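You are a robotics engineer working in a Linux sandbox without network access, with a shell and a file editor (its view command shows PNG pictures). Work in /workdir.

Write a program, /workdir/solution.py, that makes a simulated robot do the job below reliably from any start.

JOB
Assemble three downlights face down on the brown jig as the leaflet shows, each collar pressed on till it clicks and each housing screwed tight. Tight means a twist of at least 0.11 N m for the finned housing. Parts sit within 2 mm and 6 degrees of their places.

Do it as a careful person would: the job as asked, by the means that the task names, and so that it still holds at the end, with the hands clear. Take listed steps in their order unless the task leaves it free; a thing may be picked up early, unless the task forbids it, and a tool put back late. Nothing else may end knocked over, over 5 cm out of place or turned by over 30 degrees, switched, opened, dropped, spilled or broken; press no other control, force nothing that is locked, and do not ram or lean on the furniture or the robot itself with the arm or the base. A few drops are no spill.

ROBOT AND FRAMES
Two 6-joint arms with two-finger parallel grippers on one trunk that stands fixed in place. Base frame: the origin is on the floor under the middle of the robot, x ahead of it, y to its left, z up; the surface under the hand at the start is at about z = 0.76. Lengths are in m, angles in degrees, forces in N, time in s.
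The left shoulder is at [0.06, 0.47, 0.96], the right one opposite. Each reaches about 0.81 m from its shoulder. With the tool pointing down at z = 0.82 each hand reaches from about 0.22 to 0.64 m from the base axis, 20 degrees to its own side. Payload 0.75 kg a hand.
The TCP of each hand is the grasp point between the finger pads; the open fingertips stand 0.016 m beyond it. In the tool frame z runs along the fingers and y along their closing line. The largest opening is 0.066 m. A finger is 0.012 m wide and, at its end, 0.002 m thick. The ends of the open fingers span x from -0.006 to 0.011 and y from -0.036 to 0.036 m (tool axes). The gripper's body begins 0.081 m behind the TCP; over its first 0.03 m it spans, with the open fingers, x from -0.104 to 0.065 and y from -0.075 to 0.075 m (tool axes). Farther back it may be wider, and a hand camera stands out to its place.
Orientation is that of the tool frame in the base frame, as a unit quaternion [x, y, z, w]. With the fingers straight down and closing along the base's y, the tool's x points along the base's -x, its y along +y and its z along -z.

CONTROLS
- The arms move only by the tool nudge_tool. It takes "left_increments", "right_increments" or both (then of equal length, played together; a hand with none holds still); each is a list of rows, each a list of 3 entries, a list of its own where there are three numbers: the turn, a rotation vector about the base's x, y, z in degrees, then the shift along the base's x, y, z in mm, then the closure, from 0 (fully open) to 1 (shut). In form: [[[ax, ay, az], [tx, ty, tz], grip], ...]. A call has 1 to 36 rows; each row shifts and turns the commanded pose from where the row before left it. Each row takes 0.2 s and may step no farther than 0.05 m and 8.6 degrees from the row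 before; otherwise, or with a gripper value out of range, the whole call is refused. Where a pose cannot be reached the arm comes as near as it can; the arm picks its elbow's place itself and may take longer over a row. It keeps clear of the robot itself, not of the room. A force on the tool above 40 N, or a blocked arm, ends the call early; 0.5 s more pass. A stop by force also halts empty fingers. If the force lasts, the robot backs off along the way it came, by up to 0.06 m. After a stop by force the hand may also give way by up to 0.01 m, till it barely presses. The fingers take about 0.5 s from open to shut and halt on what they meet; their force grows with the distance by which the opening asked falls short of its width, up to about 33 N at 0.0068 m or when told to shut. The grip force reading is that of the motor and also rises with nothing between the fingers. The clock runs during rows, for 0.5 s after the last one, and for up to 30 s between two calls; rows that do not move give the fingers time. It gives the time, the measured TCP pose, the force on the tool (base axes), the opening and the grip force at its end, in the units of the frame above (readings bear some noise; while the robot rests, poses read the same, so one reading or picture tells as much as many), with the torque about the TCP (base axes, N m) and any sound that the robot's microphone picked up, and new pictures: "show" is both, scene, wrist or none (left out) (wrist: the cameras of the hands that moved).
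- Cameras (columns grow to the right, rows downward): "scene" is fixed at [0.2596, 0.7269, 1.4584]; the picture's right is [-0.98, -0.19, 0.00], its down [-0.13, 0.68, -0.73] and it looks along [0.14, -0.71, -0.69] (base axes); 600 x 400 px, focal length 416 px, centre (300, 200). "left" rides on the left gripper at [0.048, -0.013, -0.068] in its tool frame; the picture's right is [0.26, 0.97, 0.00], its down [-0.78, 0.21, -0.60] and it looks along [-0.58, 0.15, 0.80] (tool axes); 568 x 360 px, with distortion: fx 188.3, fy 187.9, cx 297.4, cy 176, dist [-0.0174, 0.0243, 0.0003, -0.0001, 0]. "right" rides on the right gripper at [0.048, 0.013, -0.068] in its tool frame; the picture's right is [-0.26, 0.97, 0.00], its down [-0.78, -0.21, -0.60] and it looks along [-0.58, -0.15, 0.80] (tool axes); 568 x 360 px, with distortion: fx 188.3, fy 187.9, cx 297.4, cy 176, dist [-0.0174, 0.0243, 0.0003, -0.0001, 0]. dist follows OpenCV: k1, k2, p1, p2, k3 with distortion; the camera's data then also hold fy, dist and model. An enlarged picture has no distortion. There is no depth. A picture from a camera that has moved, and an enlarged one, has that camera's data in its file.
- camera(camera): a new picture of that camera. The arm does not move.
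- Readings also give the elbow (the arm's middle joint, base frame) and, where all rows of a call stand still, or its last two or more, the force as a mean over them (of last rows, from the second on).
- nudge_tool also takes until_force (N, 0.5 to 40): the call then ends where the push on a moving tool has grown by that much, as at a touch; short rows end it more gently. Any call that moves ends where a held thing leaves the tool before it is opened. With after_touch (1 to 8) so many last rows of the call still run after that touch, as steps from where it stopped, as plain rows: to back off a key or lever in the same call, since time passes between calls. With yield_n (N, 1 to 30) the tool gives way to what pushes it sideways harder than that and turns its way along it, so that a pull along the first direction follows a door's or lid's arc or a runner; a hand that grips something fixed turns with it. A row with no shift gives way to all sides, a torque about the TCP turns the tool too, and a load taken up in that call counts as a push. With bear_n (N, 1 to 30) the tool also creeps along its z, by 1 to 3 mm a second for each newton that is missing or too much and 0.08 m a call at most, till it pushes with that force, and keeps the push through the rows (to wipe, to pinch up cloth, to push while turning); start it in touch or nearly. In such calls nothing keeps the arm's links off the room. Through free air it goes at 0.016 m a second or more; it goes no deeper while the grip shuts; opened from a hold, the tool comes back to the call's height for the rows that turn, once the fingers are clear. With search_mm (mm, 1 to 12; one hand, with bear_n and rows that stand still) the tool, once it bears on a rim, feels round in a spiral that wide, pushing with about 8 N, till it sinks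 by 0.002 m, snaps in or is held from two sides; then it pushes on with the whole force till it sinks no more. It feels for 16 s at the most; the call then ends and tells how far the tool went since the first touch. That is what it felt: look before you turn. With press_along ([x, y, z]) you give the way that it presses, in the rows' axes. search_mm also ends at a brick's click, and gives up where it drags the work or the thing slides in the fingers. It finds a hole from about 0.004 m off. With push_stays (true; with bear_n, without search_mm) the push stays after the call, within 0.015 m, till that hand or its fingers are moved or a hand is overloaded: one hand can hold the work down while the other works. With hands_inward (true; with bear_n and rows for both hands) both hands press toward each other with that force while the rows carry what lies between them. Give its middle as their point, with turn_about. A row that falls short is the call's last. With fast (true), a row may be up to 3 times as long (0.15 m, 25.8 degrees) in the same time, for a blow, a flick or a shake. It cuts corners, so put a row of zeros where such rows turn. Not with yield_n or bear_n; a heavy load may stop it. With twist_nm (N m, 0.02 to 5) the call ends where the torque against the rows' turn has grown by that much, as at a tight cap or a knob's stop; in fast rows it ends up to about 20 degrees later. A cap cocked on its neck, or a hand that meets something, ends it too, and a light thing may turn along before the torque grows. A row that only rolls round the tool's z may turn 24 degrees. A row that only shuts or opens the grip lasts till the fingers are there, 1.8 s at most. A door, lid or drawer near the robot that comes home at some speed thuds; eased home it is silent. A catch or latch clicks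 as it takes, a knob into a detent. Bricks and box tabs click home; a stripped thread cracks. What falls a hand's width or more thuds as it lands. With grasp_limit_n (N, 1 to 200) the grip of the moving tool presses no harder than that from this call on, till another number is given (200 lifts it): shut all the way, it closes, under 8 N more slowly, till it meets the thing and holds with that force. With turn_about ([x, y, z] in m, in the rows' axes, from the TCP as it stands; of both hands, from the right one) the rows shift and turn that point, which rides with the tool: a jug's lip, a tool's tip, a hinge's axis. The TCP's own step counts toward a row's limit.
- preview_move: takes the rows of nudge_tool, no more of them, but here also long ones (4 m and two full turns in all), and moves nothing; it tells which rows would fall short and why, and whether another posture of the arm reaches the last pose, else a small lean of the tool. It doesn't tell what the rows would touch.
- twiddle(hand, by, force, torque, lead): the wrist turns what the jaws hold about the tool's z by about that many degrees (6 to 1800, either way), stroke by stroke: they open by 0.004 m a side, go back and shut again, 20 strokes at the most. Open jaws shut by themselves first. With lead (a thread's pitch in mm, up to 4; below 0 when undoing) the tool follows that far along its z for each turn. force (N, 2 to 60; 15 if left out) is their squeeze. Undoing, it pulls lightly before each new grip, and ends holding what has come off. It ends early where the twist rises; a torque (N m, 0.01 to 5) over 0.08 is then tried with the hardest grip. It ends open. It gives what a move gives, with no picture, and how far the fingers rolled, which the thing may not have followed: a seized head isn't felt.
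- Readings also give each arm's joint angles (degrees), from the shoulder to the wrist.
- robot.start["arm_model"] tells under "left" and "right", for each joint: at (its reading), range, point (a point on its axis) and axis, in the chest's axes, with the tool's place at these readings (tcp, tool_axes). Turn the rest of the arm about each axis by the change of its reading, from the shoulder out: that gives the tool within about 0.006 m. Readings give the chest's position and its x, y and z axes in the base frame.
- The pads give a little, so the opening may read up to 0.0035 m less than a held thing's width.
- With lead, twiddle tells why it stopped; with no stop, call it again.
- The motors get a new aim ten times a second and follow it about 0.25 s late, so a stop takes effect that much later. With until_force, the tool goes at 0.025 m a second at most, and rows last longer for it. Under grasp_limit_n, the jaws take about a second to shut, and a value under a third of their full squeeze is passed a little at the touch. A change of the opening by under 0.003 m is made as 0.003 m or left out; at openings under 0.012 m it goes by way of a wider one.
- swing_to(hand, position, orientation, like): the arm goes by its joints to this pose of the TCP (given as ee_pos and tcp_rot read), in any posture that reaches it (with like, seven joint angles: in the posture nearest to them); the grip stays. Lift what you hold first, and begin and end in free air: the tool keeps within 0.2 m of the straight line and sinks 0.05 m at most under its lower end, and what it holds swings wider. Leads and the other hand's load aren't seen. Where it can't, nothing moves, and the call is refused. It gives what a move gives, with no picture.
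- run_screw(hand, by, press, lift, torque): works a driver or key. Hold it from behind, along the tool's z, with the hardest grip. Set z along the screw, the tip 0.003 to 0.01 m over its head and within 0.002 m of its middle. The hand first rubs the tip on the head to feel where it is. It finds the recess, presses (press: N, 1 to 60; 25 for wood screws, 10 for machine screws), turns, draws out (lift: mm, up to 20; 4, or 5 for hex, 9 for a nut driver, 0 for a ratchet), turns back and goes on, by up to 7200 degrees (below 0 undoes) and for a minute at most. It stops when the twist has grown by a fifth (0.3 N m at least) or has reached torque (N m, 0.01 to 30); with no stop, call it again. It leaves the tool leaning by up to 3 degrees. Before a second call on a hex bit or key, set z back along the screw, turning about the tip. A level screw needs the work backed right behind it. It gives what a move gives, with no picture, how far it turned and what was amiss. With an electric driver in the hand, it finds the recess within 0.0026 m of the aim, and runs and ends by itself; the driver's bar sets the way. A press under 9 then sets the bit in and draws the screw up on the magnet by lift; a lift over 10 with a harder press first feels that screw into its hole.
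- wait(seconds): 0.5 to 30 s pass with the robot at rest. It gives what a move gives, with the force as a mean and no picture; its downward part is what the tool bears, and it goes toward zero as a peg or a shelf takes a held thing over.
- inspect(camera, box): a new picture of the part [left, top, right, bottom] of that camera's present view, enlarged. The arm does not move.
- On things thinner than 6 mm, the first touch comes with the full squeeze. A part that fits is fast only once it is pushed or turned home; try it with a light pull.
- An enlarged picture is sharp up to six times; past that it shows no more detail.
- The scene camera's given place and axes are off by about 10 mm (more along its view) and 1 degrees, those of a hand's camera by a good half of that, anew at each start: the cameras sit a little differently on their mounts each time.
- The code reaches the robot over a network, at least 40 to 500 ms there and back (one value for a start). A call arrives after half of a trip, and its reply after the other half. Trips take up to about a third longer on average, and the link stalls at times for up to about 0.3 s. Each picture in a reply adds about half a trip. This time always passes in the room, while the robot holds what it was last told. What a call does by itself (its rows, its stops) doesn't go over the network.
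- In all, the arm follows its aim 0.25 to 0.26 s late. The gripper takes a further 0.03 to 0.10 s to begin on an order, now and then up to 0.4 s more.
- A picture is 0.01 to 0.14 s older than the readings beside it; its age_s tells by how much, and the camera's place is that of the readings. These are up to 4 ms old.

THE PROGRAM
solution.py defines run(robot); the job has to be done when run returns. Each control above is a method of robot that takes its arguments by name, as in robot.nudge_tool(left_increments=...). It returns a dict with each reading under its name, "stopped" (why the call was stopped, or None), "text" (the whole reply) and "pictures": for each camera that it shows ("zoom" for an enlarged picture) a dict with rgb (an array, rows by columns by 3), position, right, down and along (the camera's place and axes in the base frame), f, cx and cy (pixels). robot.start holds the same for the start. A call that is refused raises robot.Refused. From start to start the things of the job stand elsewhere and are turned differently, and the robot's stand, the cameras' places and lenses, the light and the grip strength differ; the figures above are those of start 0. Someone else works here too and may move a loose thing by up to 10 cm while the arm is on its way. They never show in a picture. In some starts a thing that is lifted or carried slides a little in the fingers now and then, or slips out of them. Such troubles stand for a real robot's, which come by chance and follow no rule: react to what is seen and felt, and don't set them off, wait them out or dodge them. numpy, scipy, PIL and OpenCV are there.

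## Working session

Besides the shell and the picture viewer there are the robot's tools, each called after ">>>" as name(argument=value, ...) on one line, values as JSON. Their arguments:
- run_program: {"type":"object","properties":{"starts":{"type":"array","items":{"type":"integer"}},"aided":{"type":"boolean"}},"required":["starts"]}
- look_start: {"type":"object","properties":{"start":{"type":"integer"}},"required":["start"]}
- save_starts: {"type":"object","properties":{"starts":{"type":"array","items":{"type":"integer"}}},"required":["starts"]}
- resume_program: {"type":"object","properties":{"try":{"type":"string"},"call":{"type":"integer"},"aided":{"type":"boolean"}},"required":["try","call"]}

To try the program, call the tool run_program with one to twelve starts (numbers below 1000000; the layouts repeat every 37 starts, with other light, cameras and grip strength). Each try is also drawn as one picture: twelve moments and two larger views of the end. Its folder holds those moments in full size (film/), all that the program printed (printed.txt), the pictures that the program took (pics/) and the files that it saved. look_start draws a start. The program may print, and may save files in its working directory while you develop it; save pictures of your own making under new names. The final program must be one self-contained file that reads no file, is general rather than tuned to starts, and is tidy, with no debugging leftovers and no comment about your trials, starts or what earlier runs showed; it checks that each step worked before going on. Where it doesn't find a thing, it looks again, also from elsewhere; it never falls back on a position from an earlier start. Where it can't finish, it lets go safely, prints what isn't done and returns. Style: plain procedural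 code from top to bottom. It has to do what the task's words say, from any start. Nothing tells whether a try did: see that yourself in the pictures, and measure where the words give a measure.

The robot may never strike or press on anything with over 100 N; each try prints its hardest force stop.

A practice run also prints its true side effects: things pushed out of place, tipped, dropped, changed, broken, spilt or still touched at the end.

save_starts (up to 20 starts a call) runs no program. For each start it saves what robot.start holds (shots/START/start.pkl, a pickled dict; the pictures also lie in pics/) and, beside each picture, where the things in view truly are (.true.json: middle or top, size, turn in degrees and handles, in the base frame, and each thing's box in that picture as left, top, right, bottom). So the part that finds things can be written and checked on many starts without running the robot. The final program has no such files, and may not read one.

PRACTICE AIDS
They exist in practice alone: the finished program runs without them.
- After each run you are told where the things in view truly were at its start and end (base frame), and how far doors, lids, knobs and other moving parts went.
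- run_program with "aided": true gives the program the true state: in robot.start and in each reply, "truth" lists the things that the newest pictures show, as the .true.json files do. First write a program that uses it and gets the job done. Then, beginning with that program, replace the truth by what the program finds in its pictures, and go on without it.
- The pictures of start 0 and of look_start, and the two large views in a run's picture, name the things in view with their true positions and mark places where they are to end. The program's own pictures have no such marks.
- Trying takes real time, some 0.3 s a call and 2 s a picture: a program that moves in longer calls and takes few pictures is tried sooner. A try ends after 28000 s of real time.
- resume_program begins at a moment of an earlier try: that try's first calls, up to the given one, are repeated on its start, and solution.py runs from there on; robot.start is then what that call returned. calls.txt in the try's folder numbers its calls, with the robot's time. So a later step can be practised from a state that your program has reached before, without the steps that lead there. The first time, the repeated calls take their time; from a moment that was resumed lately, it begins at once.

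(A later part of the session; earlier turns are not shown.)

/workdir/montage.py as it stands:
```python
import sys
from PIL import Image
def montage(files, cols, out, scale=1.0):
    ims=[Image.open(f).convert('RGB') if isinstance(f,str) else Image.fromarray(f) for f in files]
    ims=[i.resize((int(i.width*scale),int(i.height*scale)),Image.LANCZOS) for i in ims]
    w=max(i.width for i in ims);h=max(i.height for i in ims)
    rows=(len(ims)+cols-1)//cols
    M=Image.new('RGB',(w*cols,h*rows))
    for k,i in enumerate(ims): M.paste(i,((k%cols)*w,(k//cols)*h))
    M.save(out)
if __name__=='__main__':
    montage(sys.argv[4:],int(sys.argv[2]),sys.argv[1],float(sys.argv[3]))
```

```bash
cd /workdir && cat src/g_plan.py src/i_run.py
```

```text
# ---------------------------------------------------------------- keeping clear and choosing grips

HEADINGS = np.arange(-180, 180, 10) * DEG
LEANS = np.array([0, 8, 15, 21, 27, 32, 36, 40, 43, 46]) * DEG
HARD, BLOCKED = 14, 100  # costs of a grip that is better avoided, and of one that touches something
PAD_EDGE = 7.8 * MM


def box_points(xs, ys, zs):
    return np.stack(np.meshgrid(xs, ys, zs), -1).reshape(-1, 3) * MM


BODY = np.vstack([box_points(np.linspace(-107, 68, 7), np.linspace(-78, 78, 7), [-78]),
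                  box_points([27, 50, 73], np.linspace(-38, 38, 5), [-47]),
                  box_points([73], np.linspace(-38, 38, 5), [-65, -83]),
                  box_points([-107, 68], [-78, 0, 78], [-125]), box_points([-55, 55], [-55, 55], [-170, -220])])


def finger_points(opening):
    """Points along the edges of both fingers, in the tool frame."""
    shares = np.array([0, 0.08, 0.17, 0.28, 0.4, 0.55, 0.75, 1, 1.3])[:, None, None]
    corners = [finger_corners(opening, side) for side in (-1, 1)]
    return np.vstack([(block[:4] + shares * (block[4:] - block[:4])).reshape(-1, 3) for block in corners])


def posts(world, apart_from=None):
    """Upright cylinders (x, y, top, radius) for the parts, pins and bosses, without those around a given axis."""
    pins = [(x, y, PIN_TOP, 3.5) for x, y in PINS] + [(0, 0, BOSS[1], BOSS[0] + 1)]
    things = [(station_pose(world, k), pins) for k in (-1, 0, 1)]
    for part in world['parts']:
        if part['pose'] is not None:
            shape = SHAPES[part['kind']]
            things.append((part['pose'], [(0, 0, 3, 35.5), (0, 0, 13, 24.7), (-38.5, 0, 11, 6.5), (38.5, 0, 11, 6.5)]
                           if part['kind'] == 'ring' else [(0, 0, shape['top'] / MM, shape['radius'] / MM)]))
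    rows = np.vstack([np.c_[apply(pose, np.array(own)[:, :3] * MM), np.array(own)[:, 3] * MM] for pose, own in things])
    return rows if apart_from is None else rows[np.linalg.norm(rows[:, :2] - apart_from[:2], axis=1) > 0.005]


def gaps(world, cylinders, points):
    """The least distance of the points from each of the cylinders, from the jig's board and from the leaflet."""
    aside = np.linalg.norm(points[:, None, :2] - cylinders[:, :2], axis=2) - cylinders[:, 3]
    x, y, z = (points - world['jig'][:3, 3]).T / MM
    board = np.max([JIG_NEAR - x, x - JIG_FAR, np.abs(y) - JIG_END, z - JIG_TOP], 0).min() * MM
    x, y, z = apply(inverse(world['leaflet']), points).T / MM
    sheet = np.max([z * np.cos(LEAFLET_SLOPE) - x * np.sin(LEAFLET_SLOPE), np.abs(y) - LEAFLET_HALF, z - LEAFLET_TOP], 0)
    return np.r_[np.maximum(aside, points[:, 2:] - cylinders[:, 2]).min(0), board, (sheet.min() - 4) * MM]


def grip_opening(kind):
    return min(OPEN, (PARTS[kind]['width'] + 11) * MM)


def grip_pose(kind, place, heading, lean):
    """The tool pose that holds a part of this kind standing at place."""
    axes, pad = leaning(heading, lean), (3 + 6 * np.sin(lean)) * MM
    height = PARTS[kind]['hold'] * MM + (PAD_EDGE - pad) * np.sin(lean)
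    return frame(place + height * UP - axes @ [pad, 0, FINGERTIP], axes)


def grip_costs(world, arm, kind, place):
    """For each heading and lean, how awkward it is to hold a part at this place; infinite beyond reach."""
    costs = np.full((len(HEADINGS), len(LEANS)), np.inf)
    cylinders = posts(world, apart_from=place)
    cylinders = cylinders[np.linalg.norm(cylinders[:, :2] - place[:2], axis=1) < 0.22]
    hand = np.vstack([BODY, finger_points(grip_opening(kind))])
    for (row, column), _ in np.ndenumerate(costs):
        turn, lean = wrap(HEADINGS[row] - bearing(arm, place)), LEANS[column]
        if abs(turn) > 88 * DEG:
            continue
        pose = grip_pose(kind, place, HEADINGS[row], lean)
        cost = strain(arm, pose)
        if np.isfinite(cost):
            points = apply(pose, hand)
            room = np.r_[gaps(world, cylinders, points), points[:len(BODY), 2].min() - TABLE] / MM
            crowding = (np.clip(9 - room, 0, 12) / 3) ** 2 + BLOCKED * (room < 0.5)
            costs[row, column] = cost + crowding.sum() + (lean / (18 * DEG)) ** 2 + (turn / (70 * DEG)) ** 2
    return costs


def best_carry(arm, taking, leaving, turn=None):
    """The cheapest way for an arm to take and leave a part at one lean, given both places' grip costs.

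    A ring has to be turned by a given angle on the way, give or take half a turn.
    """
    total = taking[:, None] + leaving[None]
    if turn is not None:
        total = total + np.where(np.abs(wrap(HEADINGS[None] - HEADINGS[:, None] - turn, np.pi)) < 5.1 * DEG, 0, np.inf)[..., None]
    first, last, column = np.unravel_index(total.argmin(), total.shape)
    return {'cost': total.min(), 'arm': arm, 'heading': HEADINGS[first], 'end heading': HEADINGS[last],
            'lean': LEANS[column]}


def resting_places(world, part):
    """Some roomy places on the table that both arms reach."""
    near = world['jig'][0, 3] - 0.21
    places = np.array([(x, y, TABLE) for x in np.arange(near, 0.47, 0.015) for y in np.arange(-0.2, 0.21, 0.015)])
    cylinders = posts(world, apart_from=part['pose'][:3, 3])
    cylinders[:, 2] = np.inf
    room = np.array([gaps(world, cylinders, place[None]).min() for place in places])
    merit = np.minimum(room, 0.09) - 0.15 * np.abs(places[:, 1]) - 0.15 * places[:, 0]
    chosen = []
    for k in np.argsort(-merit):
        if (room[k] > SHAPES[part['kind']]['radius'] + 0.016 and len(chosen) < 5
                and all(np.linalg.norm(places[k] - other) > 0.05 for other in chosen + [part['pose'][:3, 3]])):
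            chosen.append(places[k])
    return chosen


def seat_pose(world, kind, station):
    """Where a part belongs at a station, with a ring's ears along the jig."""
    return station_pose(world, station) @ frame(PARTS[kind]['seat'] * MM * UP, np.pi / 2 * UP)


def plan_carry(world, part, station=None):
    """The next carry for a part: to a station, or to a place on the table from where it can go on.

    Without a station it is only to be set aside.
    """
    kind, arms = part['kind'], list(world['arms'].values())
    taking = [grip_costs(world, arm, kind, part['pose'][:3, 3]) for arm in arms]
    carries, detour = [{'cost': np.inf}], 4 + 2 * part['carries']
    if station is not None:
        seat = seat_pose(world, kind, station)
        seating = [grip_costs(world, arm, kind, seat[:3, 3]) for arm in arms]
        turn = heading_of(seat) - heading_of(part['pose']) if kind == 'ring' else None
        carries = [{**best_carry(*way, turn), 'place': None} for way in zip(arms, taking, seating)]
        if min(carry['cost'] for carry in carries) < np.min(taking) + np.min(seating) + detour:
            return min(carries, key=lambda carry: carry['cost'])
    for place in resting_places(world, part):
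        resting = [grip_costs(world, arm, kind, place) for arm in arms]
        onward = 0 if station is None else min(best_carry(*way)['cost'] for way in zip(arms, resting, seating))
        for arm, take, leave in zip(arms, taking, resting):
            carry = best_carry(arm, take, leave)
            carries.append({**carry, 'cost': carry['cost'] + onward + detour, 'place': place})
    return min(carries, key=lambda carry: carry['cost'])


def loose_parts(world):
    return [part for part in world['parts'] if part['station'] is None and part['pose'] is not None]


def awkwardness(world, part):
    """The cost of the best grip on a part where it lies."""
    return min(grip_costs(world, arm, part['kind'], part['pose'][:3, 3]).min() for arm in world['arms'].values())


def worst_neighbour(world, part):
    """The loose part, if there is one, that makes it hard to grip this one."""
    worst, best = None, awkwardness(world, part) - 4
    for other in loose_parts(world) if best + 4 > HARD else []:
        if other is not part and np.linalg.norm(other['pose'][:3, 3] - part['pose'][:3, 3]) < 0.2:
            cost = awkwardness({**world, 'parts': [one for one in world['parts'] if one is not other]}, part)
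            if cost < best and awkwardness(world, other) < BLOCKED:
                worst, best = other, cost
    return worst


def travel(robot, world, arm, goal):
    """Lifts the hand and what it holds just clear of the things on its way, crosses over, and lowers it to goal."""
    here, cylinders = tool_pose(arm), posts(world)
    hand = np.vstack([BODY, finger_points(max(arm['opening'], arm['width']))])
    if arm['load']:
        reach = 46 if arm['load']['kind'] == 'ring' else SHAPES[arm['load']['kind']]['radius'] / MM
        rim = np.vstack([circle(reach, 0, count=16)[0], circle(reach / 2, 0, count=6)[0]])
        hand = np.vstack([hand, apply(arm['held'], rim)])
    for level in TABLE + np.arange(0.025 if arm['load'] else 0.095, 0.24, 0.01):
        ends = [within_reach(arm, shifted(pose, max(0.0, level - pose[2, 3]) * UP)) for pose in (here, goal)]
        way = [apply(pose, hand) for pose in ramp(arm, *ends, 0.015)]
        if all(min(gaps(world, cylinders, points).min(), points[:, 2].min() - TABLE) > 0.012 for points in way):
            break
    reply = move(robot, arm, *ends, pace=0.03 if arm['load'] else 0.045)
    return reply if reply['stopped'] or ends[1][2, 3] < goal[2, 3] + 0.002 else lower(robot, arm, goal, 0.015)


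# ---------------------------------------------------------------- the job

def take(robot, world, part, carry):
    """Fetches a part for a carry that has been planned; tells whether it is in the fingers."""
    print(part['kind'], part['pose'][:3, 3], carry['arm']['name'], round(carry['cost'], 1), np.round([carry['heading'] / DEG, carry['end heading'] / DEG, carry['lean'] / DEG]), carry['place'], CLOCK())  #dev
    take_arm(robot, world, carry['arm']['side'])
    held = fetch(robot, world, part, carry)
    part['carries'] += held
    return held


def set_aside(robot, world, part):
    """Moves a loose part to a roomy place."""
    for _ in range(3):
        if part['pose'] is None and not search(robot, world, part):
            return
        carry = plan_carry(world, part)
        if carry['cost'] >= BLOCKED:
            return
        if take(robot, world, part, carry):
            return set_down(robot, world, carry)


def clear_the_way(robot, world, kind):
    """Before a step, moves the parts that it would shut in, and those that are in the way of its own."""
    built = [{'kind': kind, 'pose': seat_pose(world, kind, station), 'station': station} for station in (-1, 0, 1)]
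    later = {**world, 'parts': world['parts'] + built}
    for part in loose_parts(world):
        if part['pose'] is None or awkwardness(later, part) < HARD:
            continue
        for _ in range(2):
            neighbour = part['pose'] is not None and worst_neighbour(world, part)
            if neighbour:
                set_aside(robot, world, neighbour)
        if part['pose'] is not None and awkwardness(later, part) > max(HARD, awkwardness(world, part) + 3):
            set_aside(robot, world, part)


def fit_one(robot, world, kind, stations):
    """Fits one part of a kind at one of these stations; returns that station, or None if it didn't work out."""
    loose = [part for part in world['parts'] if part['kind'] == kind and part['station'] is None]
    for _ in range(12):
        if all(part['pose'] is None for part in loose) and not search(robot, world, loose[0]):
            return None
        plans = [(plan_carry(world, part, station), part, station)
                 for part in loose if part['pose'] is not None for station in stations]
        carry, part, station = min(plans, key=lambda plan: plan[0]['cost'])
        if carry['cost'] >= BLOCKED:
            return None
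        if not take(robot, world, part, carry):
            continue
        if carry['place'] is not None:
            set_down(robot, world, carry)
            continue
        if not insert(robot, world, carry, station):
            continue
        let_go(robot, carry['arm'])
        if not is_seated(robot, world, carry['arm'], part, station):
            loose, stations = [part], [station]
            continue
        part['station'], part['pose'] = station, seat_pose(world, kind, station)
        if kind == 'collar':
            press_home(robot, world, part)
        if kind == 'housing':
            screw_tight(robot, world, part)
        return station
    return None


def assemble(robot, world):
    arms = world['arms']
    for arm in arms.values():
        relax(robot, arm)
    for side in (1, -1):
        world['jig'] = calibrate(robot, take_arm(robot, world, side), world['jig'])
        if world['jig'] is None:
            return
    views = look_over(robot, world, table_grid(world))
    LOG.append(('survey', views, world['jig'], {k: dict(a) for k, a in arms.items()}))  #dev
    world['leaflet'] = find_leaflet(world, views)
    find_parts(world, views)
    for kind in PARTS:
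        clear_the_way(robot, world, kind)
        stations = [0, 1, -1]
        while stations:
            station = fit_one(robot, world, kind, stations[:1] if kind == 'housing' else stations)
            if station is None:
                return
            stations.remove(station)


def run(robot):
    robot = Spy(robot)  #dev
    middle = np.array([0.45, 0.0, TABLE])
    world = {'arms': {1: new_arm(robot.start, 'left'), -1: new_arm(robot.start, 'right')}, 'jig': None,
             'parts': [{'kind': kind, 'pose': None, 'last seen': middle, 'station': None, 'carries': 0}
                       for kind in PARTS for _ in range(3)]}
    WORLD.append(world)  #dev
    try:
        assemble(robot, world)
        for arm in world['arms'].values():
            park(robot, arm)
    finally:  #dev
        save()  #dev
```

```bash
cd /workdir && cat src/h_handle.py
```

```text
# ---------------------------------------------------------------- taking parts and setting them down

LYING = np.array([3 * MM, 3 * MM, 1.5 * MM, 0.6 * DEG, 0.6 * DEG, 4 * DEG])
FIXED = np.array([1.8 * MM, 1.8 * MM, 1.5 * MM, 0.5 * DEG, 0.5 * DEG, 2 * DEG])
HELD = np.array([1.5 * MM, 1.5 * MM, 1.5 * MM, 2 * DEG, 2 * DEG, 3 * DEG])


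def outline(kind, pose, margin):
    """Points around a part, this many mm clear of it."""
    radius = max(SHAPES[kind]['radius'], np.abs(SHAPES[kind]['points'][:, :2]).max()) / MM + margin
    return apply(pose, np.vstack([circle(radius, z, count=12)[0] for z in (0, SHAPES[kind]['top'] / MM)]))


def locate(view, kind, guess, slack, others=()):
    """Searches a view for a part in the neighbourhood of a guess, and fits its pose."""
    shape, camera = SHAPES[kind], view['camera']
    pixel = np.linalg.norm(guess[:3, 3] - camera[:3, 3]) / view['f'] / MM
    reach = 3 * slack[0] / MM
    shifts = np.vstack([shift_grid(reach, reach, 2 * pixel) + [0, 0, depth * reach * MM] for depth in (-0.6, -0.3, 0, 0.3, 0.6)])
    shifts = shifts @ camera[:3, :3].T
    doubt = 0.01 * ((shifts / slack[:3]) ** 2).sum(1)
    starts = []
    for turn in np.arange(-11.25, 11, 2.25) * DEG if kind == 'housing' else [0]:
        turned_guess = guess @ frame(turn=turn * UP)
        scores = match(view, shape, turned_guess, shifts, others)[0] - doubt
        starts.append((scores.max(), turned_guess, shifts[scores.argmax()]))
    _, guess, shift = max(starts, key=lambda start: start[0])
    fit = refine(view, shape, guess, slack, (6, 4, 2.5, 1.5), others, shifted(guess, shift))
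    LOG.append(('locate', TAG[0], kind, view, guess, slack, [p for _, p in others], fit))  #dev
    print('    ', TAG[0], kind, round(fit['share'], 2), difference(fit['pose'], guess) / np.repeat([MM, DEG], 3))  #dev
    return fit


def lose(part):
    part['last seen'], part['pose'] = part['pose'][:3, 3], None


def rise_clear(robot, arm, part):
    """Lifts the open fingers from around a part till they are well above it."""
    height = SHAPES[part['kind']]['top'] + (14 - PARTS[part['kind']]['hold']) * MM
    move(robot, arm, within_reach(arm, shifted(tool_pose(arm), height * UP)), pace=0.012)


def let_go(robot, arm):
    """Takes the push off what is held, opens the fingers and lifts them clear."""
    part = arm['load']
    relax(robot, arm)
    part['pose'], arm['load'] = levelled(tool_pose(arm) @ arm['held']), None
    set_fingers(robot, arm, grip_opening(part['kind']) - 2 * MM)
    rise_clear(robot, arm, part)


def is_gripped(arm, kind):
    return abs(arm['width'] / MM - PARTS[kind]['width']) < 3


def fetch(robot, world, part, carry):
    """Looks closely at a part and grips it, if it still is where the carry was planned from; tells whether it did."""
    arm, kind, planned = carry['arm'], part['kind'], part['pose']
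    over = SHAPES[kind]['top'] - PARTS[kind]['hold'] * MM

    def above(height):
        return shifted(grip_pose(kind, part['pose'][:3, 3], carry['heading'], carry['lean']), height * UP)

    arm['opening'] = grip_opening(kind)
    travel(robot, world, arm, above(over + 0.025))
    for height in (over + 0.005, 0):
        TAG[0] = 'fetch'  #dev
        fit = locate(look_at(robot, arm, outline(kind, part['pose'], 12)), kind, part['pose'], LYING)
        if fit['share'] < 0.35:
            lose(part)
            return False
        part['pose'] = levelled(fit['pose'])
        change = difference(part['pose'], planned)
        if np.linalg.norm(change[:2]) > 0.007 or (kind == 'ring' and abs(change[5]) > 7 * DEG):
            return False
        lower(robot, arm, above(height), pace=0.006)
    set_fingers(robot, arm, (PARTS[kind]['width'] - 10) * MM)
    print('   width', arm['width'], difference(tool_pose(arm), above(0)) / np.repeat([MM, DEG], 3))  #dev
    arm['load'], arm['held'] = part, inverse(tool_pose(arm)) @ part['pose']
    if not is_gripped(arm, kind):
        let_go(robot, arm)
        return False
    foot = apply(arm['held'], PARTS[kind]['hold'] * MM * UP)
    arm['held'] = shifted(arm['held'], [0, -foot[1], 0])
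    part['last seen'], part['pose'] = part['pose'][:3, 3], None
    return True


def still_held(robot, arm):
    """Whether the part is still in the fingers; if it isn't, it is marked as missing around the hand."""
    part = arm['load']
    if not is_gripped(arm, part['kind']):
        part['last seen'], arm['load'] = tool_pose(arm)[:3, 3], None
        print('   LOST', part['kind'], arm['width'])  #dev
    return arm['load'] is not None


def sight_held(robot, arm, also=np.zeros((0, 3))):
    """Looks how the part sits in the fingers, and returns the view, which also holds the given points."""
    kind, guess = arm['load']['kind'], tool_pose(arm) @ arm['held']
    view = look_at(robot, arm, np.vstack([outline(kind, guess, 5), also]))
    TAG[0] = 'held'  #dev
    fit = locate(view, kind, guess, HELD)
    if fit['share'] > 0.35:
        arm['held'] = inverse(view['tool']) @ fit['pose']
    return view


def facing(arm, place, heading):
    """The pose of the held part that stands level at place while the tool has this heading."""
    closing = inverse(arm['held'])[:2, 1]
    return frame(place, (heading + np.pi / 2 - np.arctan2(closing[1], closing[0])) * UP)


def holding(arm, pose, height=0.0):
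    """The tool pose that holds the part this high above a pose."""
    return shifted(pose @ inverse(arm['held']), height * UP)


def set_down(robot, world, carry):
    """Puts the held part on the table."""
    arm = carry['arm']
    travel(robot, world, arm, holding(arm, facing(arm, carry['place'], carry['end heading']), 0.012))
    if still_held(robot, arm):
        sight_held(robot, arm)
        move(robot, arm, holding(arm, facing(arm, carry['place'], carry['end heading']), -0.002), pace=0.003)
    if still_held(robot, arm):
        part = arm['load']
        print('   set down', (tool_pose(arm) @ arm['held'])[:3, 3] / MM - carry['place'] / MM)  #dev
        let_go(robot, arm)
        part['pose'][2, 3] = TABLE


def stacked(world, station):
    """The shapes and poses of the parts at a station, by their kinds."""
    return {part['kind']: (SHAPES[part['kind']], part['pose']) for part in world['parts'] if part['station'] == station}


def find_seat(world, view, kind, station, pose):
    """Where a view puts the seat of a part that now has this pose, going by the jig or by the ring on it."""
    others = {**stacked(world, station), kind: (SHAPES[kind], pose)}
    base, nominal = ('jig', station_pose(world, station)) if kind == 'ring' else ('ring', others.pop('ring')[1])
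    TAG[0] = 'base'  #dev
    fit = locate(view, base, nominal, FIXED, list(others.values()))
    return shifted(seat_pose(world, kind, station), (fit['pose'] - nominal)[:3, 3] * (fit['share'] > 0.35))


def sight_seat(robot, world, arm, station, heading):
    """Looks at the held part and at the station; returns the seated pose for a tool of about this heading."""
    kind = arm['load']['kind']
    view = sight_held(robot, arm, outline('ring', seat_pose(world, 'ring', station), 3))
    return turned_for(arm, find_seat(world, view, kind, station, view['tool'] @ arm['held']), heading)


def turned_for(arm, seat, heading):
    """A seat, turned as far as the held part allows to suit a tool of this heading."""
    free = facing(arm, seat[:3, 3], heading)
    if arm['load']['kind'] != 'ring':
        return free
    return free @ frame(turn=wrap(heading_of(seat) - heading_of(free), np.pi) * UP)


def insert(robot, world, carry, station):
    """Brings the held part onto its seat at a station; tells whether it got there."""
    arm, heading = carry['arm'], carry['end heading']
    kind = arm['load']['kind']
    free = PARTS[kind]['free'] * MM
    seat = turned_for(arm, seat_pose(world, kind, station), heading)
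    travel(robot, world, arm, holding(arm, seat, 0.05 if kind == 'housing' else free + 0.016))
    if still_held(robot, arm):
        seat = sight_seat(robot, world, arm, station, heading)
        lower(robot, arm, holding(arm, seat, free + 0.004), pace=0.005)
    for attempt in range(6):
        if not still_held(robot, arm):
            return False
        seat = sight_seat(robot, world, arm, station, heading)
        print('   aim', (tool_pose(arm) @ arm['held'] - seat)[:3, 3] / MM)  #dev
        move(robot, arm, holding(arm, seat, free), holding(arm, seat, -0.002), pace=0.002)
        if not still_held(robot, arm):
            return False
        down = (tool_pose(arm) @ arm['held'] - seat)[:3, 3] / MM  #dev
        seat = sight_seat(robot, world, arm, station, heading)
        offset = (tool_pose(arm) @ arm['held'] - seat)[:3, 3]
        print('   down', down, 'seen', offset / MM, TRUTH(seat))  #dev
        if offset[2] < 0.0022:
            return True
        move(robot, arm, shifted(tool_pose(arm), (free + 0.004 - offset[2]) * UP), pace=0.005)
    return True


def is_seated(robot, world, arm, part, station):
    """Looks whether a part that was let go at a station sits on its seat, and notes where it is."""
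    kind = part['kind']
    view = look_at(robot, arm, np.vstack([outline(kind, part['pose'], 8), outline('ring', seat_pose(world, 'ring', station), 3)]))
    seat = find_seat(world, view, kind, station, part['pose'])
    TAG[0] = 'after'  #dev
    fit = locate(view, kind, frame(seat[:3, 3], part['pose'][:3, :3]), HELD)
    offset, tilt = (fit['pose'] - seat)[:3, 3], np.arccos(min(fit['pose'][2, 2], 1))
    print('   after', round(fit['share'], 2), offset / MM, round(tilt / DEG, 1), TRUTH(fit['pose']))  #dev
    part['pose'] = levelled(fit['pose'])
    return fit['share'] > 0.45 and np.linalg.norm(offset[:2]) < 0.0022 and offset[2] < 0.0028 and tilt < 4 * DEG


def press_home(robot, world, part):
    """Presses a collar down with a fingertip on either side of its nub; tells whether it clicked."""
    place = part['pose'][:3, 3]
    costs = {side: grip_costs(world, arm, 'led', place + COLLAR_SHOULDER * UP) for side, arm in world['arms'].items()}
    side = min(costs, key=lambda side: costs[side].min())
    row, column = np.unravel_index(costs[side].argmin(), costs[side].shape)
    arm, axes = take_arm(robot, world, side), leaning(HEADINGS[row], LEANS[column])
    touch = axes @ [PAD_EDGE if column else 0.003, 0, FINGERTIP]
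    for force in (20, 24, 28):
        travel(robot, world, arm, frame(place + (COLLAR_SHOULDER + 0.025) * UP - touch, axes))
        set_fingers(robot, arm, grip_opening('collar'))
        view = look_at(robot, arm, np.vstack([outline('collar', part['pose'], 5), outline('ring', seat_pose(world, 'ring', part['station']), 3)]))
        top = find_seat(world, view, 'collar', part['station'], part['pose'])[:3, 3] + COLLAR_SHOULDER * UP
        arm['opening'] = 0.023
        lower(robot, arm, frame(top + 0.008 * UP - touch, axes), pace=0.005)
        move(robot, arm, frame(top - 0.002 * UP - touch, axes), pace=0.003)
        print('   touch', (tool_pose(arm)[:3, 3] + touch - top) / MM, arm['name'], LEANS[column] / DEG)  #dev
        reply = drive(robot, arm, [arm['aim']] * 10, bear_n=force, press_along=[0, 0, -1])
        print('   press', force, (tool_pose(arm)[:3, 3] + touch - top) / MM, reply[arm['name'] + '_contact_force'])  #dev
        move(robot, arm, shifted(tool_pose(arm), 0.022 * UP), pace=0.008)
        if 'snap' in reply['text'] or 'click' in reply['text']:
            return True
    return False


def plan_strokes(world, part):
    """The arm, lean and headings from first to last that turn a housing farthest without strain."""
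    best = {'merit': -np.inf}
    for arm in world['arms'].values():
        costs = grip_costs(world, arm, 'housing', part['pose'][:3, 3])
        for column, lean in enumerate(LEANS):
            for first in range(len(HEADINGS)):
                for count in range(3, 13):
                    merit = 14 * np.log(count) - costs[first - np.arange(count + 1), column].max()
                    if merit > best['merit']:
                        best = {'merit': merit, 'arm': arm, 'lean': lean, 'first': HEADINGS[first], 'stroke': count * 10 * DEG}
    return best


def screw_tight(robot, world, part):
    """Turns a housing clockwise, stroke by stroke, till it is tight; tells whether it is."""
    plan = plan_strokes(world, part)
    print('   strokes', plan['arm']['name'], plan['lean'] / DEG, plan['first'] / DEG, plan['stroke'] / DEG)  #dev
    arm = take_arm(robot, world, plan['arm']['side'])
    place, total, stops = part['pose'][:3, 3].copy(), 0.0, 0

    def arc(start, end, step):
        shares = np.linspace(0, 1, 2 + int(abs(end - start) / step))[1:]
        return [grip_pose('housing', place, start + (end - start) * share, plan['lean']) for share in shares]

    arm['opening'] = OPEN
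    travel(robot, world, arm, shifted(grip_pose('housing', place, plan['first'], plan['lean']), 0.035 * UP))
    place = locate(look_at(robot, arm, outline('housing', part['pose'], 8)), 'housing', part['pose'], LYING)['pose'][:3, 3]
    top = place[2]
    lower(robot, arm, grip_pose('housing', place, plan['first'], plan['lean']))
    while stops < 2 and total < 1800 * DEG:
        set_fingers(robot, arm, 0.04)
        before = tool_pose(arm)
        reply = follow(robot, arm, arc(plan['first'], plan['first'] - plan['stroke'], 5 * DEG), twist_nm=0.2)
        turn = -difference(tool_pose(arm), before)[5]
        print('   stroke', round(turn / DEG), round(total / DEG), arm['width'], reply[arm['name'] + '_ft_torque'], reply[arm['name'] + '_contact_force'], TRUTH(part['pose']))  #dev
        total, stops = total + turn, stops + 1 if reply['stopped'] else 0
        place[2] = top - min(SCREW_TRAVEL, total / (2 * np.pi) * 1.5 * MM)
        relax(robot, arm)
        set_fingers(robot, arm, OPEN)
        follow(robot, arm, arc(plan['first'] - turn, plan['first'], 7 * DEG))
    rise_clear(robot, arm, part)
    return stops == 2
```

View /workdir/start0/pics/000_scene.png

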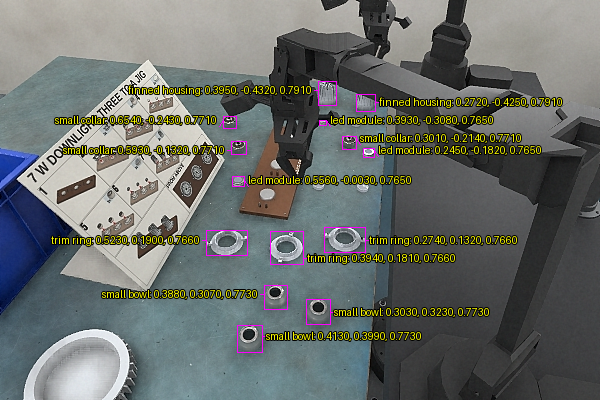

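```bash
cd /workdir && ls runs | tail -12 && ls runs/032_start13 && cat lv.py ba2.py dv.py && ls v | head -50
```

```text
026_start4
026_start8
027_start16
027_start8
028_start16
029_start16
030_start16
031_start14
032_start10
032_start11
032_start13
032_start8
calls.txt
film
film.png
log.pkl
pics
printed.txt
solution.py
"""view logged fits: lv.py run start kind tag[,tag] [first] [n]"""
from dv import *
def entries(run,s):
    L=loads(run,s); out=[]; T=None
    for e in L:
        if e[0]=='truth': T=e[1]
        if e[0]=='locate': out.append(dict(tag=e[1],kind=e[2],view=e[3],guess=e[4],slack=e[5],others=e[6],fit=e[7],truth=T,run=run,s=s))
    return out
def show(E,cols=4,scale=0.75,overlay=True,out='v/a.png',pose=lambda e:e['fit']['pose']):
    ims=[]
    for e in E:
        v=e['view']; P=pose(e)
        pts=visible_edges(v,SHAPES[e['kind']],P)[0] if overlay else np.zeros((0,3))
        im=draw(v,[(apply(P,pts),(255,0,0))] if len(pts) else [],1)
        im=np.ascontiguousarray(im[::-1,::-1])
        cv2.putText(im,f"{e['tag']} {e['kind']} {e['fit']['share']:.2f}",(5,20),0,0.6,(255,255,0),2); ims.append(im)
    montage(ims,cols,out,scale)
if __name__=='__main__':
    a=sys.argv
    E=[e for e in entries(int(a[1]),int(a[2])) if e['kind']==a[3] and e['tag'] in a[4].split(',')]
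    print(len(E)); f=int(a[5]) if len(a)>5 else 0; n=int(a[6]) if len(a)>6 else 12; st=int(a[7]) if len(a)>7 else 1
    show(E[f::st][:n],3,1.0)
from dv import *
def vismask(view,shape,pose,others=()):
    world=apply(pose,shape['points']); pixels,depth=project(view,world)
    seen=(depth>0.02)&(sample(view['free'],pixels)>0)
    for o,p in ((shape,pose),*others): seen&=~hidden(world,view['camera'][:3,3],o,p)
    return seen
def ba(items,make,x0,sig,slack,reaches,verbose=True):
    """items: dicts view,pose,guess,others; make(x,item)->shape"""
    x=np.array(x0,float); x0=x.copy(); sig=np.array(sig,float)
    for reach in reaches:
        H=np.diag(sig**-2.); g=-(x-x0)/sig**2; keep=[]; stats=[]
        for it in items:
            v,pose=it['view'],it['pose']; sh=make(x,it); seen=vismask(v,sh,pose,it.get('others',()))
            if seen.sum()<12: keep.append(None); continue
            world=apply(pose,sh['points'][seen]); px,n=edge_normals(v,world,sh['tangents'][seen]@pose[:3,:3].T)
            gaps,st=nearest_edges(v,px,n,reach); depth=project(v,world)[1]
            toward=np.c_[n*v['f'],-((px-v['centre'])*n).sum(1)]/depth[:,None]@v['camera'][:3,:3].T
            A=np.c_[toward,np.cross(world-pose[:3,3],toward)]
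            B=np.stack([(((make(x+0.1*e,it)['points']-sh['points'])[seen]@pose[:3,:3].T)*toward).sum(1)/0.1 for e in np.eye(len(x))],1)
            w=st/(1+(gaps/(0.25*reach))**2)/reach**2
            sl=it.get('slack',slack)
            Haa=np.linalg.inv(A.T@(A*w[:,None])+np.diag(sl**-2.)); Hab=A.T@(B*w[:,None]); ga=A.T@(w*gaps)-difference(pose,it['guess'])/sl**2
            H+=B.T@(B*w[:,None])-Hab.T@Haa@Hab; g+=B.T@(w*gaps)-Hab.T@Haa@ga
            keep.append((Haa,Hab,ga)); good=np.full(len(seen),np.nan); good[seen]=st*(abs(gaps)<1.2); it['good']=good; stats.append(np.nanmean(good))
        dx=np.linalg.solve(H,g); x+=dx
        for it,k in zip(items,keep):
            if k is None: continue
            s=k[0]@(k[2]-k[1]@dx); it['pose']=frame(it['pose'][:3,3]+s[:3],cv2.Rodrigues(s[3:])[0]@it['pose'][:3,:3])
        if verbose: print(reach,x.round(2),np.mean(stats).round(3))
    return x
RUNS=[(25,9),(25,10),(25,11),(26,8),(26,19),(26,4),(26,13),(26,14),(26,16)]
"""dev helpers: loads the src pieces into one namespace"""
import glob,pickle,json,sys,os
exec(''.join(open(f).read() for f in sorted(glob.glob('/workdir/src/*.py'))))
from montage import montage
np.set_printoptions(precision=3,suppress=True,linewidth=200)
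def truth(s):
    seen={}
    for f in glob.glob(f'/workdir/shots/{s%37}/pics/*.true.json'):
        for t in json.load(open(f))['things']: seen[(t['name'],tuple(t['centre']))]=t
    return list(seen.values())
exec(open('/workdir/cal15.py').read().split('def qof')[0]); CELL=0.2e-3
SH={'left':np.array([0.06,0.47,0.96]),'right':np.array([0.06,-0.47,0.96])}
def nominal(h):
    s=1 if h=='right' else -1
    R=np.array([[-0.25624*s,0.96661,0],[-0.77551,-0.20571*s,-0.59689],[-0.577,-0.15279*s,0.80233]]).T
    return frame([0.0475,0.0126*s,-0.06885 if s>0 else -0.06735],Rotation.from_matrix(R).as_matrix())
def oldview(shot,mask=True):
    tag,h,p,cmd,r=shot; c=CAL[h]
    C=frame(p['position'],Rotation.from_matrix(np.array([p['right'],p['down'],p['along']]).T).as_matrix()); M=nominal(h)
    q=backward(SH[h],C@inverse(M)); T=shifted(forward(SH[h],q+c[:6])[0],c[12:])
    M=frame(M[:3,3]+c[6:9],cv2.Rodrigues(c[9:12])[0]@M[:3,:3])
    free=np.zeros(p['rgb'].shape[:2],'u1'); free[3:-3,3:-3]=1
    im=smooth(p['rgb'],0.8)
    return dict(rgb=p['rgb'],f=p['f'],centre=np.array([p['cx'],p['cy']]),camera=T@M,tool=T,mount=M,free=free,image=im,directions=edge_directions(smooth(p['rgb'],1.5),0.12),width=r[h+'_width'],tag=tag,hand=h)
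def draw(view,items,scale=2):
    im=cv2.resize(view['rgb'],None,fx=scale,fy=scale,interpolation=cv2.INTER_CUBIC)
    for P,col in items:
        for u,v in project(view,P)[0]:
            if abs(u)<2000 and abs(v)<2000: cv2.circle(im,(int((u+.5)*scale*16-8),int((v+.5)*scale*16-8)),14,col,-1,cv2.LINE_AA,4)
    return im
def maskfingers(v):
    for side in (-1,1):
        px=project(v,apply(v['tool']@frame([0,0.0013,0]),finger_corners(v['width'],side)))[0]
        hull=cv2.convexHull(np.clip(px,-2e4,2e4).astype(np.int32)); cv2.fillConvexPoly(v['free'],hull,0); cv2.polylines(v['free'],[hull],True,0,int(v['f']*0.02))
    return v
LOG=[]
def fat(v):
    v['image']=smooth(v['rgb'],0.8); v['directions']=edge_directions(smooth(v['rgb'],1.4),0.1); return v
def load(run): return pickle.load(open(glob.glob(f'/workdir/runs/{run:03d}_*')[0]+'/log.pkl','rb'))
def loads(run,s): return pickle.load(open(f'/workdir/runs/{run:03d}_start{s}/log.pkl','rb'))

TAG=['']; CLOCK=lambda:''; TRUTH=lambda p:''
a.png
b.png
s1.png
```

```bash
cd /workdir && grep -n "^lens" runs/032_start13/printed.txt | head -30; awk '/^lens/{f=1} f' runs/032_start13/printed.txt | cut -c1-220 | tail -90; tail -30 runs/032_start13/calls.txt | cut -c1-150
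```

```text
130:lens [ 0.32 -0.17  0.76] right 0.0 [50. 30.  0.] None t=428.8 call=244 cpu=64
175:lens [0.45 0.14 0.76] left 2.5 [-40. -40.  15.] None t=483.6 call=282 cpu=67
183:lens [ 0.61 -0.15  0.76] right 6.1 [70. 40. 27.] None t=506.1 call=294 cpu=67
228:lens [ 0.52 -0.09  0.8 ] right 1.4 [40. 40. 15.] None t=566.3 call=333 cpu=69
230:lens [ 0.53 -0.09  0.8 ] right 8.6 [40. 10. 15.] None t=570.5 call=336 cpu=70
     after lens 0.84 [-0.82 -0.19  2.21  0.25 -1.18  0.  ]
   after 0.84 [-0.82 -0.19  2.21] 1.2 rin(520,-190,12-25,t0,y-90) bow(520,-190,15-41,t0) len(520,-190,38-49,t0)
lens [0.45 0.14 0.76] left 2.5 [-40. -40.  15.] None t=483.6 call=282 cpu=67
     fetch lens 0.98 [-0.81  0.93  2.24 -0.12 -0.32 -0.  ]
     fetch lens 0.99 [-0.08 -0.17  0.09 -0.05 -0.28 -0.01]
   width 0.0248 [ 0.61  0.57  1.55 -0.05 -0.31  0.11]
     held lens 0.94 [ 0.49 -0.97 -0.98  0.06 -0.19  0.  ]
     base ring 0.71 [ 0.28 -0.   -0.11  0.09 -0.05 -0.13]
   STOPPED stopped in row 4 (left hand): the held thing left the tool; the commanded pose is now the measured one
   LOST lens 0.0158
lens [ 0.61 -0.15  0.76] right 6.1 [70. 40. 27.] None t=506.1 call=294 cpu=67
     fetch lens 0.98 [-0.64 -0.06  2.3   0.12 -0.16  0.  ]
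     fetch lens 0.98 [-0.43 -0.17 -0.09  0.08 -0.15  0.01]
   width 0.0252 [ 2.33  0.96  2.08  0.14 -0.38 -0.03]
     held lens 0.95 [ 0.56 -0.28  0.46 -2.79 -2.39 -0.04]
     base ring 0.78 [ 1.47  0.62  0.32 -0.01  0.02 -0.55]
     held lens 0.95 [ 0.04  0.25  0.02 -0.62 -0.5  -0.01]
     base ring 0.78 [ 1.17  0.97  0.3  -0.03  0.01 -0.62]
   aim [ 3.26 -0.69 12.31]
     held lens 0.93 [ 0.57  0.41 -0.13  0.35 -0.27 -0.  ]
     base ring 0.74 [ 1.4   0.75  0.55 -0.02  0.02  0.43]
   down [3.32 1.96 4.5 ] seen [3.34 2.35 4.06] rin(521,-75,12-25,t0,y-90) bow(521,-75,15-41,t0) len(526,-71,41-52,t1)
     held lens 0.93 [ 0.21  0.12  0.36 -0.1   0.06 -0.  ]
     base ring 0.77 [1.29 0.83 0.62 0.02 0.01 0.18]
   aim [ 3.74  2.7  10.45]
     held lens 0.95 [ 0.46  0.14  0.08  0.04 -0.1  -0.  ]
     base ring 0.76 [1.34 0.79 0.61 0.03 0.01 0.21]
   down [3.55 2.6  4.04] seen [3.62 2.69 3.97] rin(521,-75,12-25,t0,y-90) bow(521,-75,15-41,t0) len(526,-71,41-52,t1)
     held lens 0.91 [ 0.15  0.1   0.16 -0.06  0.17  0.01]
     base ring 0.76 [ 1.29  0.93  0.51 -0.03  0.03 -0.19]
   aim [ 5.25  3.56 10.64]
     held lens 0.93 [ 0.43  0.52 -0.12  0.08 -0.11 -0.  ]
     base ring 0.79 [ 1.3   0.88  0.48 -0.03  0.03  0.51]
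   down [3.36 0.33 4.22] seen [3.5  0.49 4.13] rin(521,-75,12-25,t0,y-90) bow(521,-75,15-41,t0) len(526,-73,41-51,t1)
     held lens 0.92 [ 0.34  0.2   0.09 -0.03  0.08  0.  ]
     base ring 0.74 [1.46 0.97 0.47 0.02 0.05 0.1 ]
   aim [ 6.95  1.9  12.74]
     held lens 0.93 [ 0.37  0.47 -0.3   0.23 -0.28 -0.  ]
     base ring 0.77 [1.34 0.82 0.43 0.   0.02 0.29]
   down [3.28 0.7  4.41] seen [3.63 1.   4.29] rin(521,-75,12-25,t0,y-90) bow(521,-75,15-41,t0) len(526,-73,41-51,t1)
     held lens 0.93 [ 0.33  0.13  0.16 -0.05  0.12  0.  ]
     base ring 0.76 [ 1.42  0.85  0.33  0.03  0.05 -0.14]
   aim [ 5.2   2.25 11.39]
     held lens 0.95 [ 0.17  0.46 -0.57 -0.08 -0.03 -0.01]
     base ring 0.77 [ 1.42  0.98  0.35 -0.04  0.03 -0.12]
   down [ 3.63 -0.02  4.89] seen [ 3.66 -0.16  4.87] rin(521,-75,12-25,t0,y-90) bow(521,-75,15-41,t0) len(526,-74,41-51,t0)
     held lens 0.96 [0.32 0.23 0.05 0.1  0.04 0.  ]
     base ring 0.79 [1.37 0.93 0.43 0.02 0.02 0.14]
   aim [ 4.66  0.83 11.68]
     held lens 0.73 [-0.5  -0.59  0.3   0.02 -1.5  -0.01]
     base ring 0.77 [ 1.41  1.07  0.33  0.02  0.03 -0.4 ]
   down [1.99 0.38 3.8 ] seen [ 1.35 -0.76  4.34] rin(521,-75,12-25,t0,y-90) bow(522,-74,14-43,t2) len(525,-73,39-52,t5)
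     base ring 0.72 [ 1.45  0.84  0.22 -0.04  0.02 -0.81]
     after lens 0.52 [-2.05 -0.85 -1.09  0.35 -0.59  0.  ]
   after 0.52 [-2.05 -0.85 -1.09] 0.7 rin(521,-75,12-25,t0,y-90) bow(520,-75,15-41,t0) len(529,-75,41-51,t0)
lens [ 0.52 -0.09  0.8 ] right 1.4 [40. 40. 15.] None t=566.3 call=333 cpu=69
     fetch lens 0.58 [10.98  1.15  2.07  0.01  0.26 -0.  ]
lens [ 0.53 -0.09  0.8 ] right 8.6 [40. 10. 15.] None t=570.5 call=336 cpu=70
     fetch lens 0.96 [-2.09 -1.08  4.19  0.14 -0.36 -0.01]
     fetch lens 0.95 [-0.33 -0.21 -0.23  0.08 -0.16  0.  ]
   width 0.0252 [-1.11 -0.99 -1.95 -0.21  0.02  0.01]
     held lens 0.93 [ 0.19  0.07 -0.07  0.26  0.77 -0.01]
     base ring 0.74 [ 1.08 -0.19  0.45  0.07  0.01  0.08]
     held lens 0.91 [ 0.08 -0.21 -0.13  0.    0.05 -0.  ]
     base ring 0.69 [ 1.36 -0.26  0.43  0.04 -0.01  0.2 ]
   aim [-1.6  -0.94  4.07]
     held lens 0.9 [ 0.26 -0.15 -0.01  0.04 -0.01  0.  ]
     base ring 0.69 [ 1.81  0.05  0.3  -0.05  0.1   0.15]
   down [0.45 1.69 2.9 ] seen [0.01 1.34 3.01] rin(521,-75,12-25,t0,y-90) bow(521,-74,14-42,t2) len(523,-74,40-50,t0)
     held lens 0.93 [ 0.34 -0.21 -0.25  0.04  0.03  0.  ]
     base ring 0.72 [ 1.61 -0.02  0.19 -0.    0.06  0.12]
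   aim [0.26 1.81 9.16]
     held lens 0.93 [ 0.17  0.11  0.45  0.57 -3.61 -0.  ]
     base ring 0.72 [ 1.48  0.04  0.3  -0.02  0.1  -0.2 ]
   down [0.95 1.41 3.36] seen [1.13 1.43 3.68] rin(521,-75,12-25,t0,y-90) bow(522,-74,15-42,t1) len(524,-74,39-52,t5)
     held lens 0.94 [ 0.18  0.16 -0.11  0.22 -0.6   0.01]
     base ring 0.71 [1.3  0.27 0.45 0.01 0.09 0.22]
   aim [1.99 1.41 9.34]
     held lens 0.93 [ 0.27 -0.07 -0.01  0.03  0.02 -0.  ]
     base ring 0.69 [ 1.71  0.05  0.27 -0.03 -0.07  0.27]
   down [-0.65  0.38  2.17] seen [-1.08  0.57  2.45] rin(521,-75,12-25,t0,y-90) bow(521,-75,15-41,t1) len(521,-75,39-49,t0)
     held lens 0.94 [ 0.35 -0.22 -0.29  0.03 -0.23  0.  ]
     base ring 0.73 [ 1.48 -0.07  0.6   0.03 -0.07  0.34]
   aim [-1.17  0.03  6.54]
     held lens 0.92 [ 0.07 -0.13  0.27 -0.04  0.13  0.  ]
     base ring 0.69 [ 1.6   0.07  0.55  0.07 -0.05  0.48]
   down [-1.05  0.4   1.81] seen [-1.35  0.21  1.99] rin(521,-75,12-25,t0,y-90) bow(521,-75,15-41,t0) len(521,-75,39-49,t0)
     base ring 0.73 [ 0.89  0.27  0.26  0.06 -0.04 -0.19]
     after lens 0.84 [-0.82 -1.14  1.6   0.21 -1.21  0.  ]
   after 0.84 [-0.82 -1.14  1.6 ] 1.2 rin(520,-75,12-25,t0,y-91) bow(520,-75,15-41,t0) len(520,-76,38-49,t0)
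450 729.7 s nudge_tool
451 729.9 s inspect
452 732.1 s nudge_tool
453 732.3 s inspect
454 734.7 s nudge_tool
455 734.9 s inspect
456 737.1 s nudge_tool
457 737.3 s inspect
458 739.3 s nudge_tool
459 739.5 s inspect
460 741.5 s nudge_tool
461 741.6 s inspect
462 745.4 s nudge_tool
463 748.7 s nudge_tool
464 748.9 s inspect
465 750.9 s nudge_tool
466 751.1 s inspect
467 753.1 s nudge_tool
468 753.3 s inspect
469 755.5 s nudge_tool
470 755.6 s inspect
471 758.0 s nudge_tool
472 758.2 s inspect
473 760.4 s nudge_tool
474 760.6 s inspect
475 762.8 s nudge_tool
476 763.0 s inspect
477 765.0 s nudge_tool
478 765.2 s inspect
479 772.4 s nudge_tool
```

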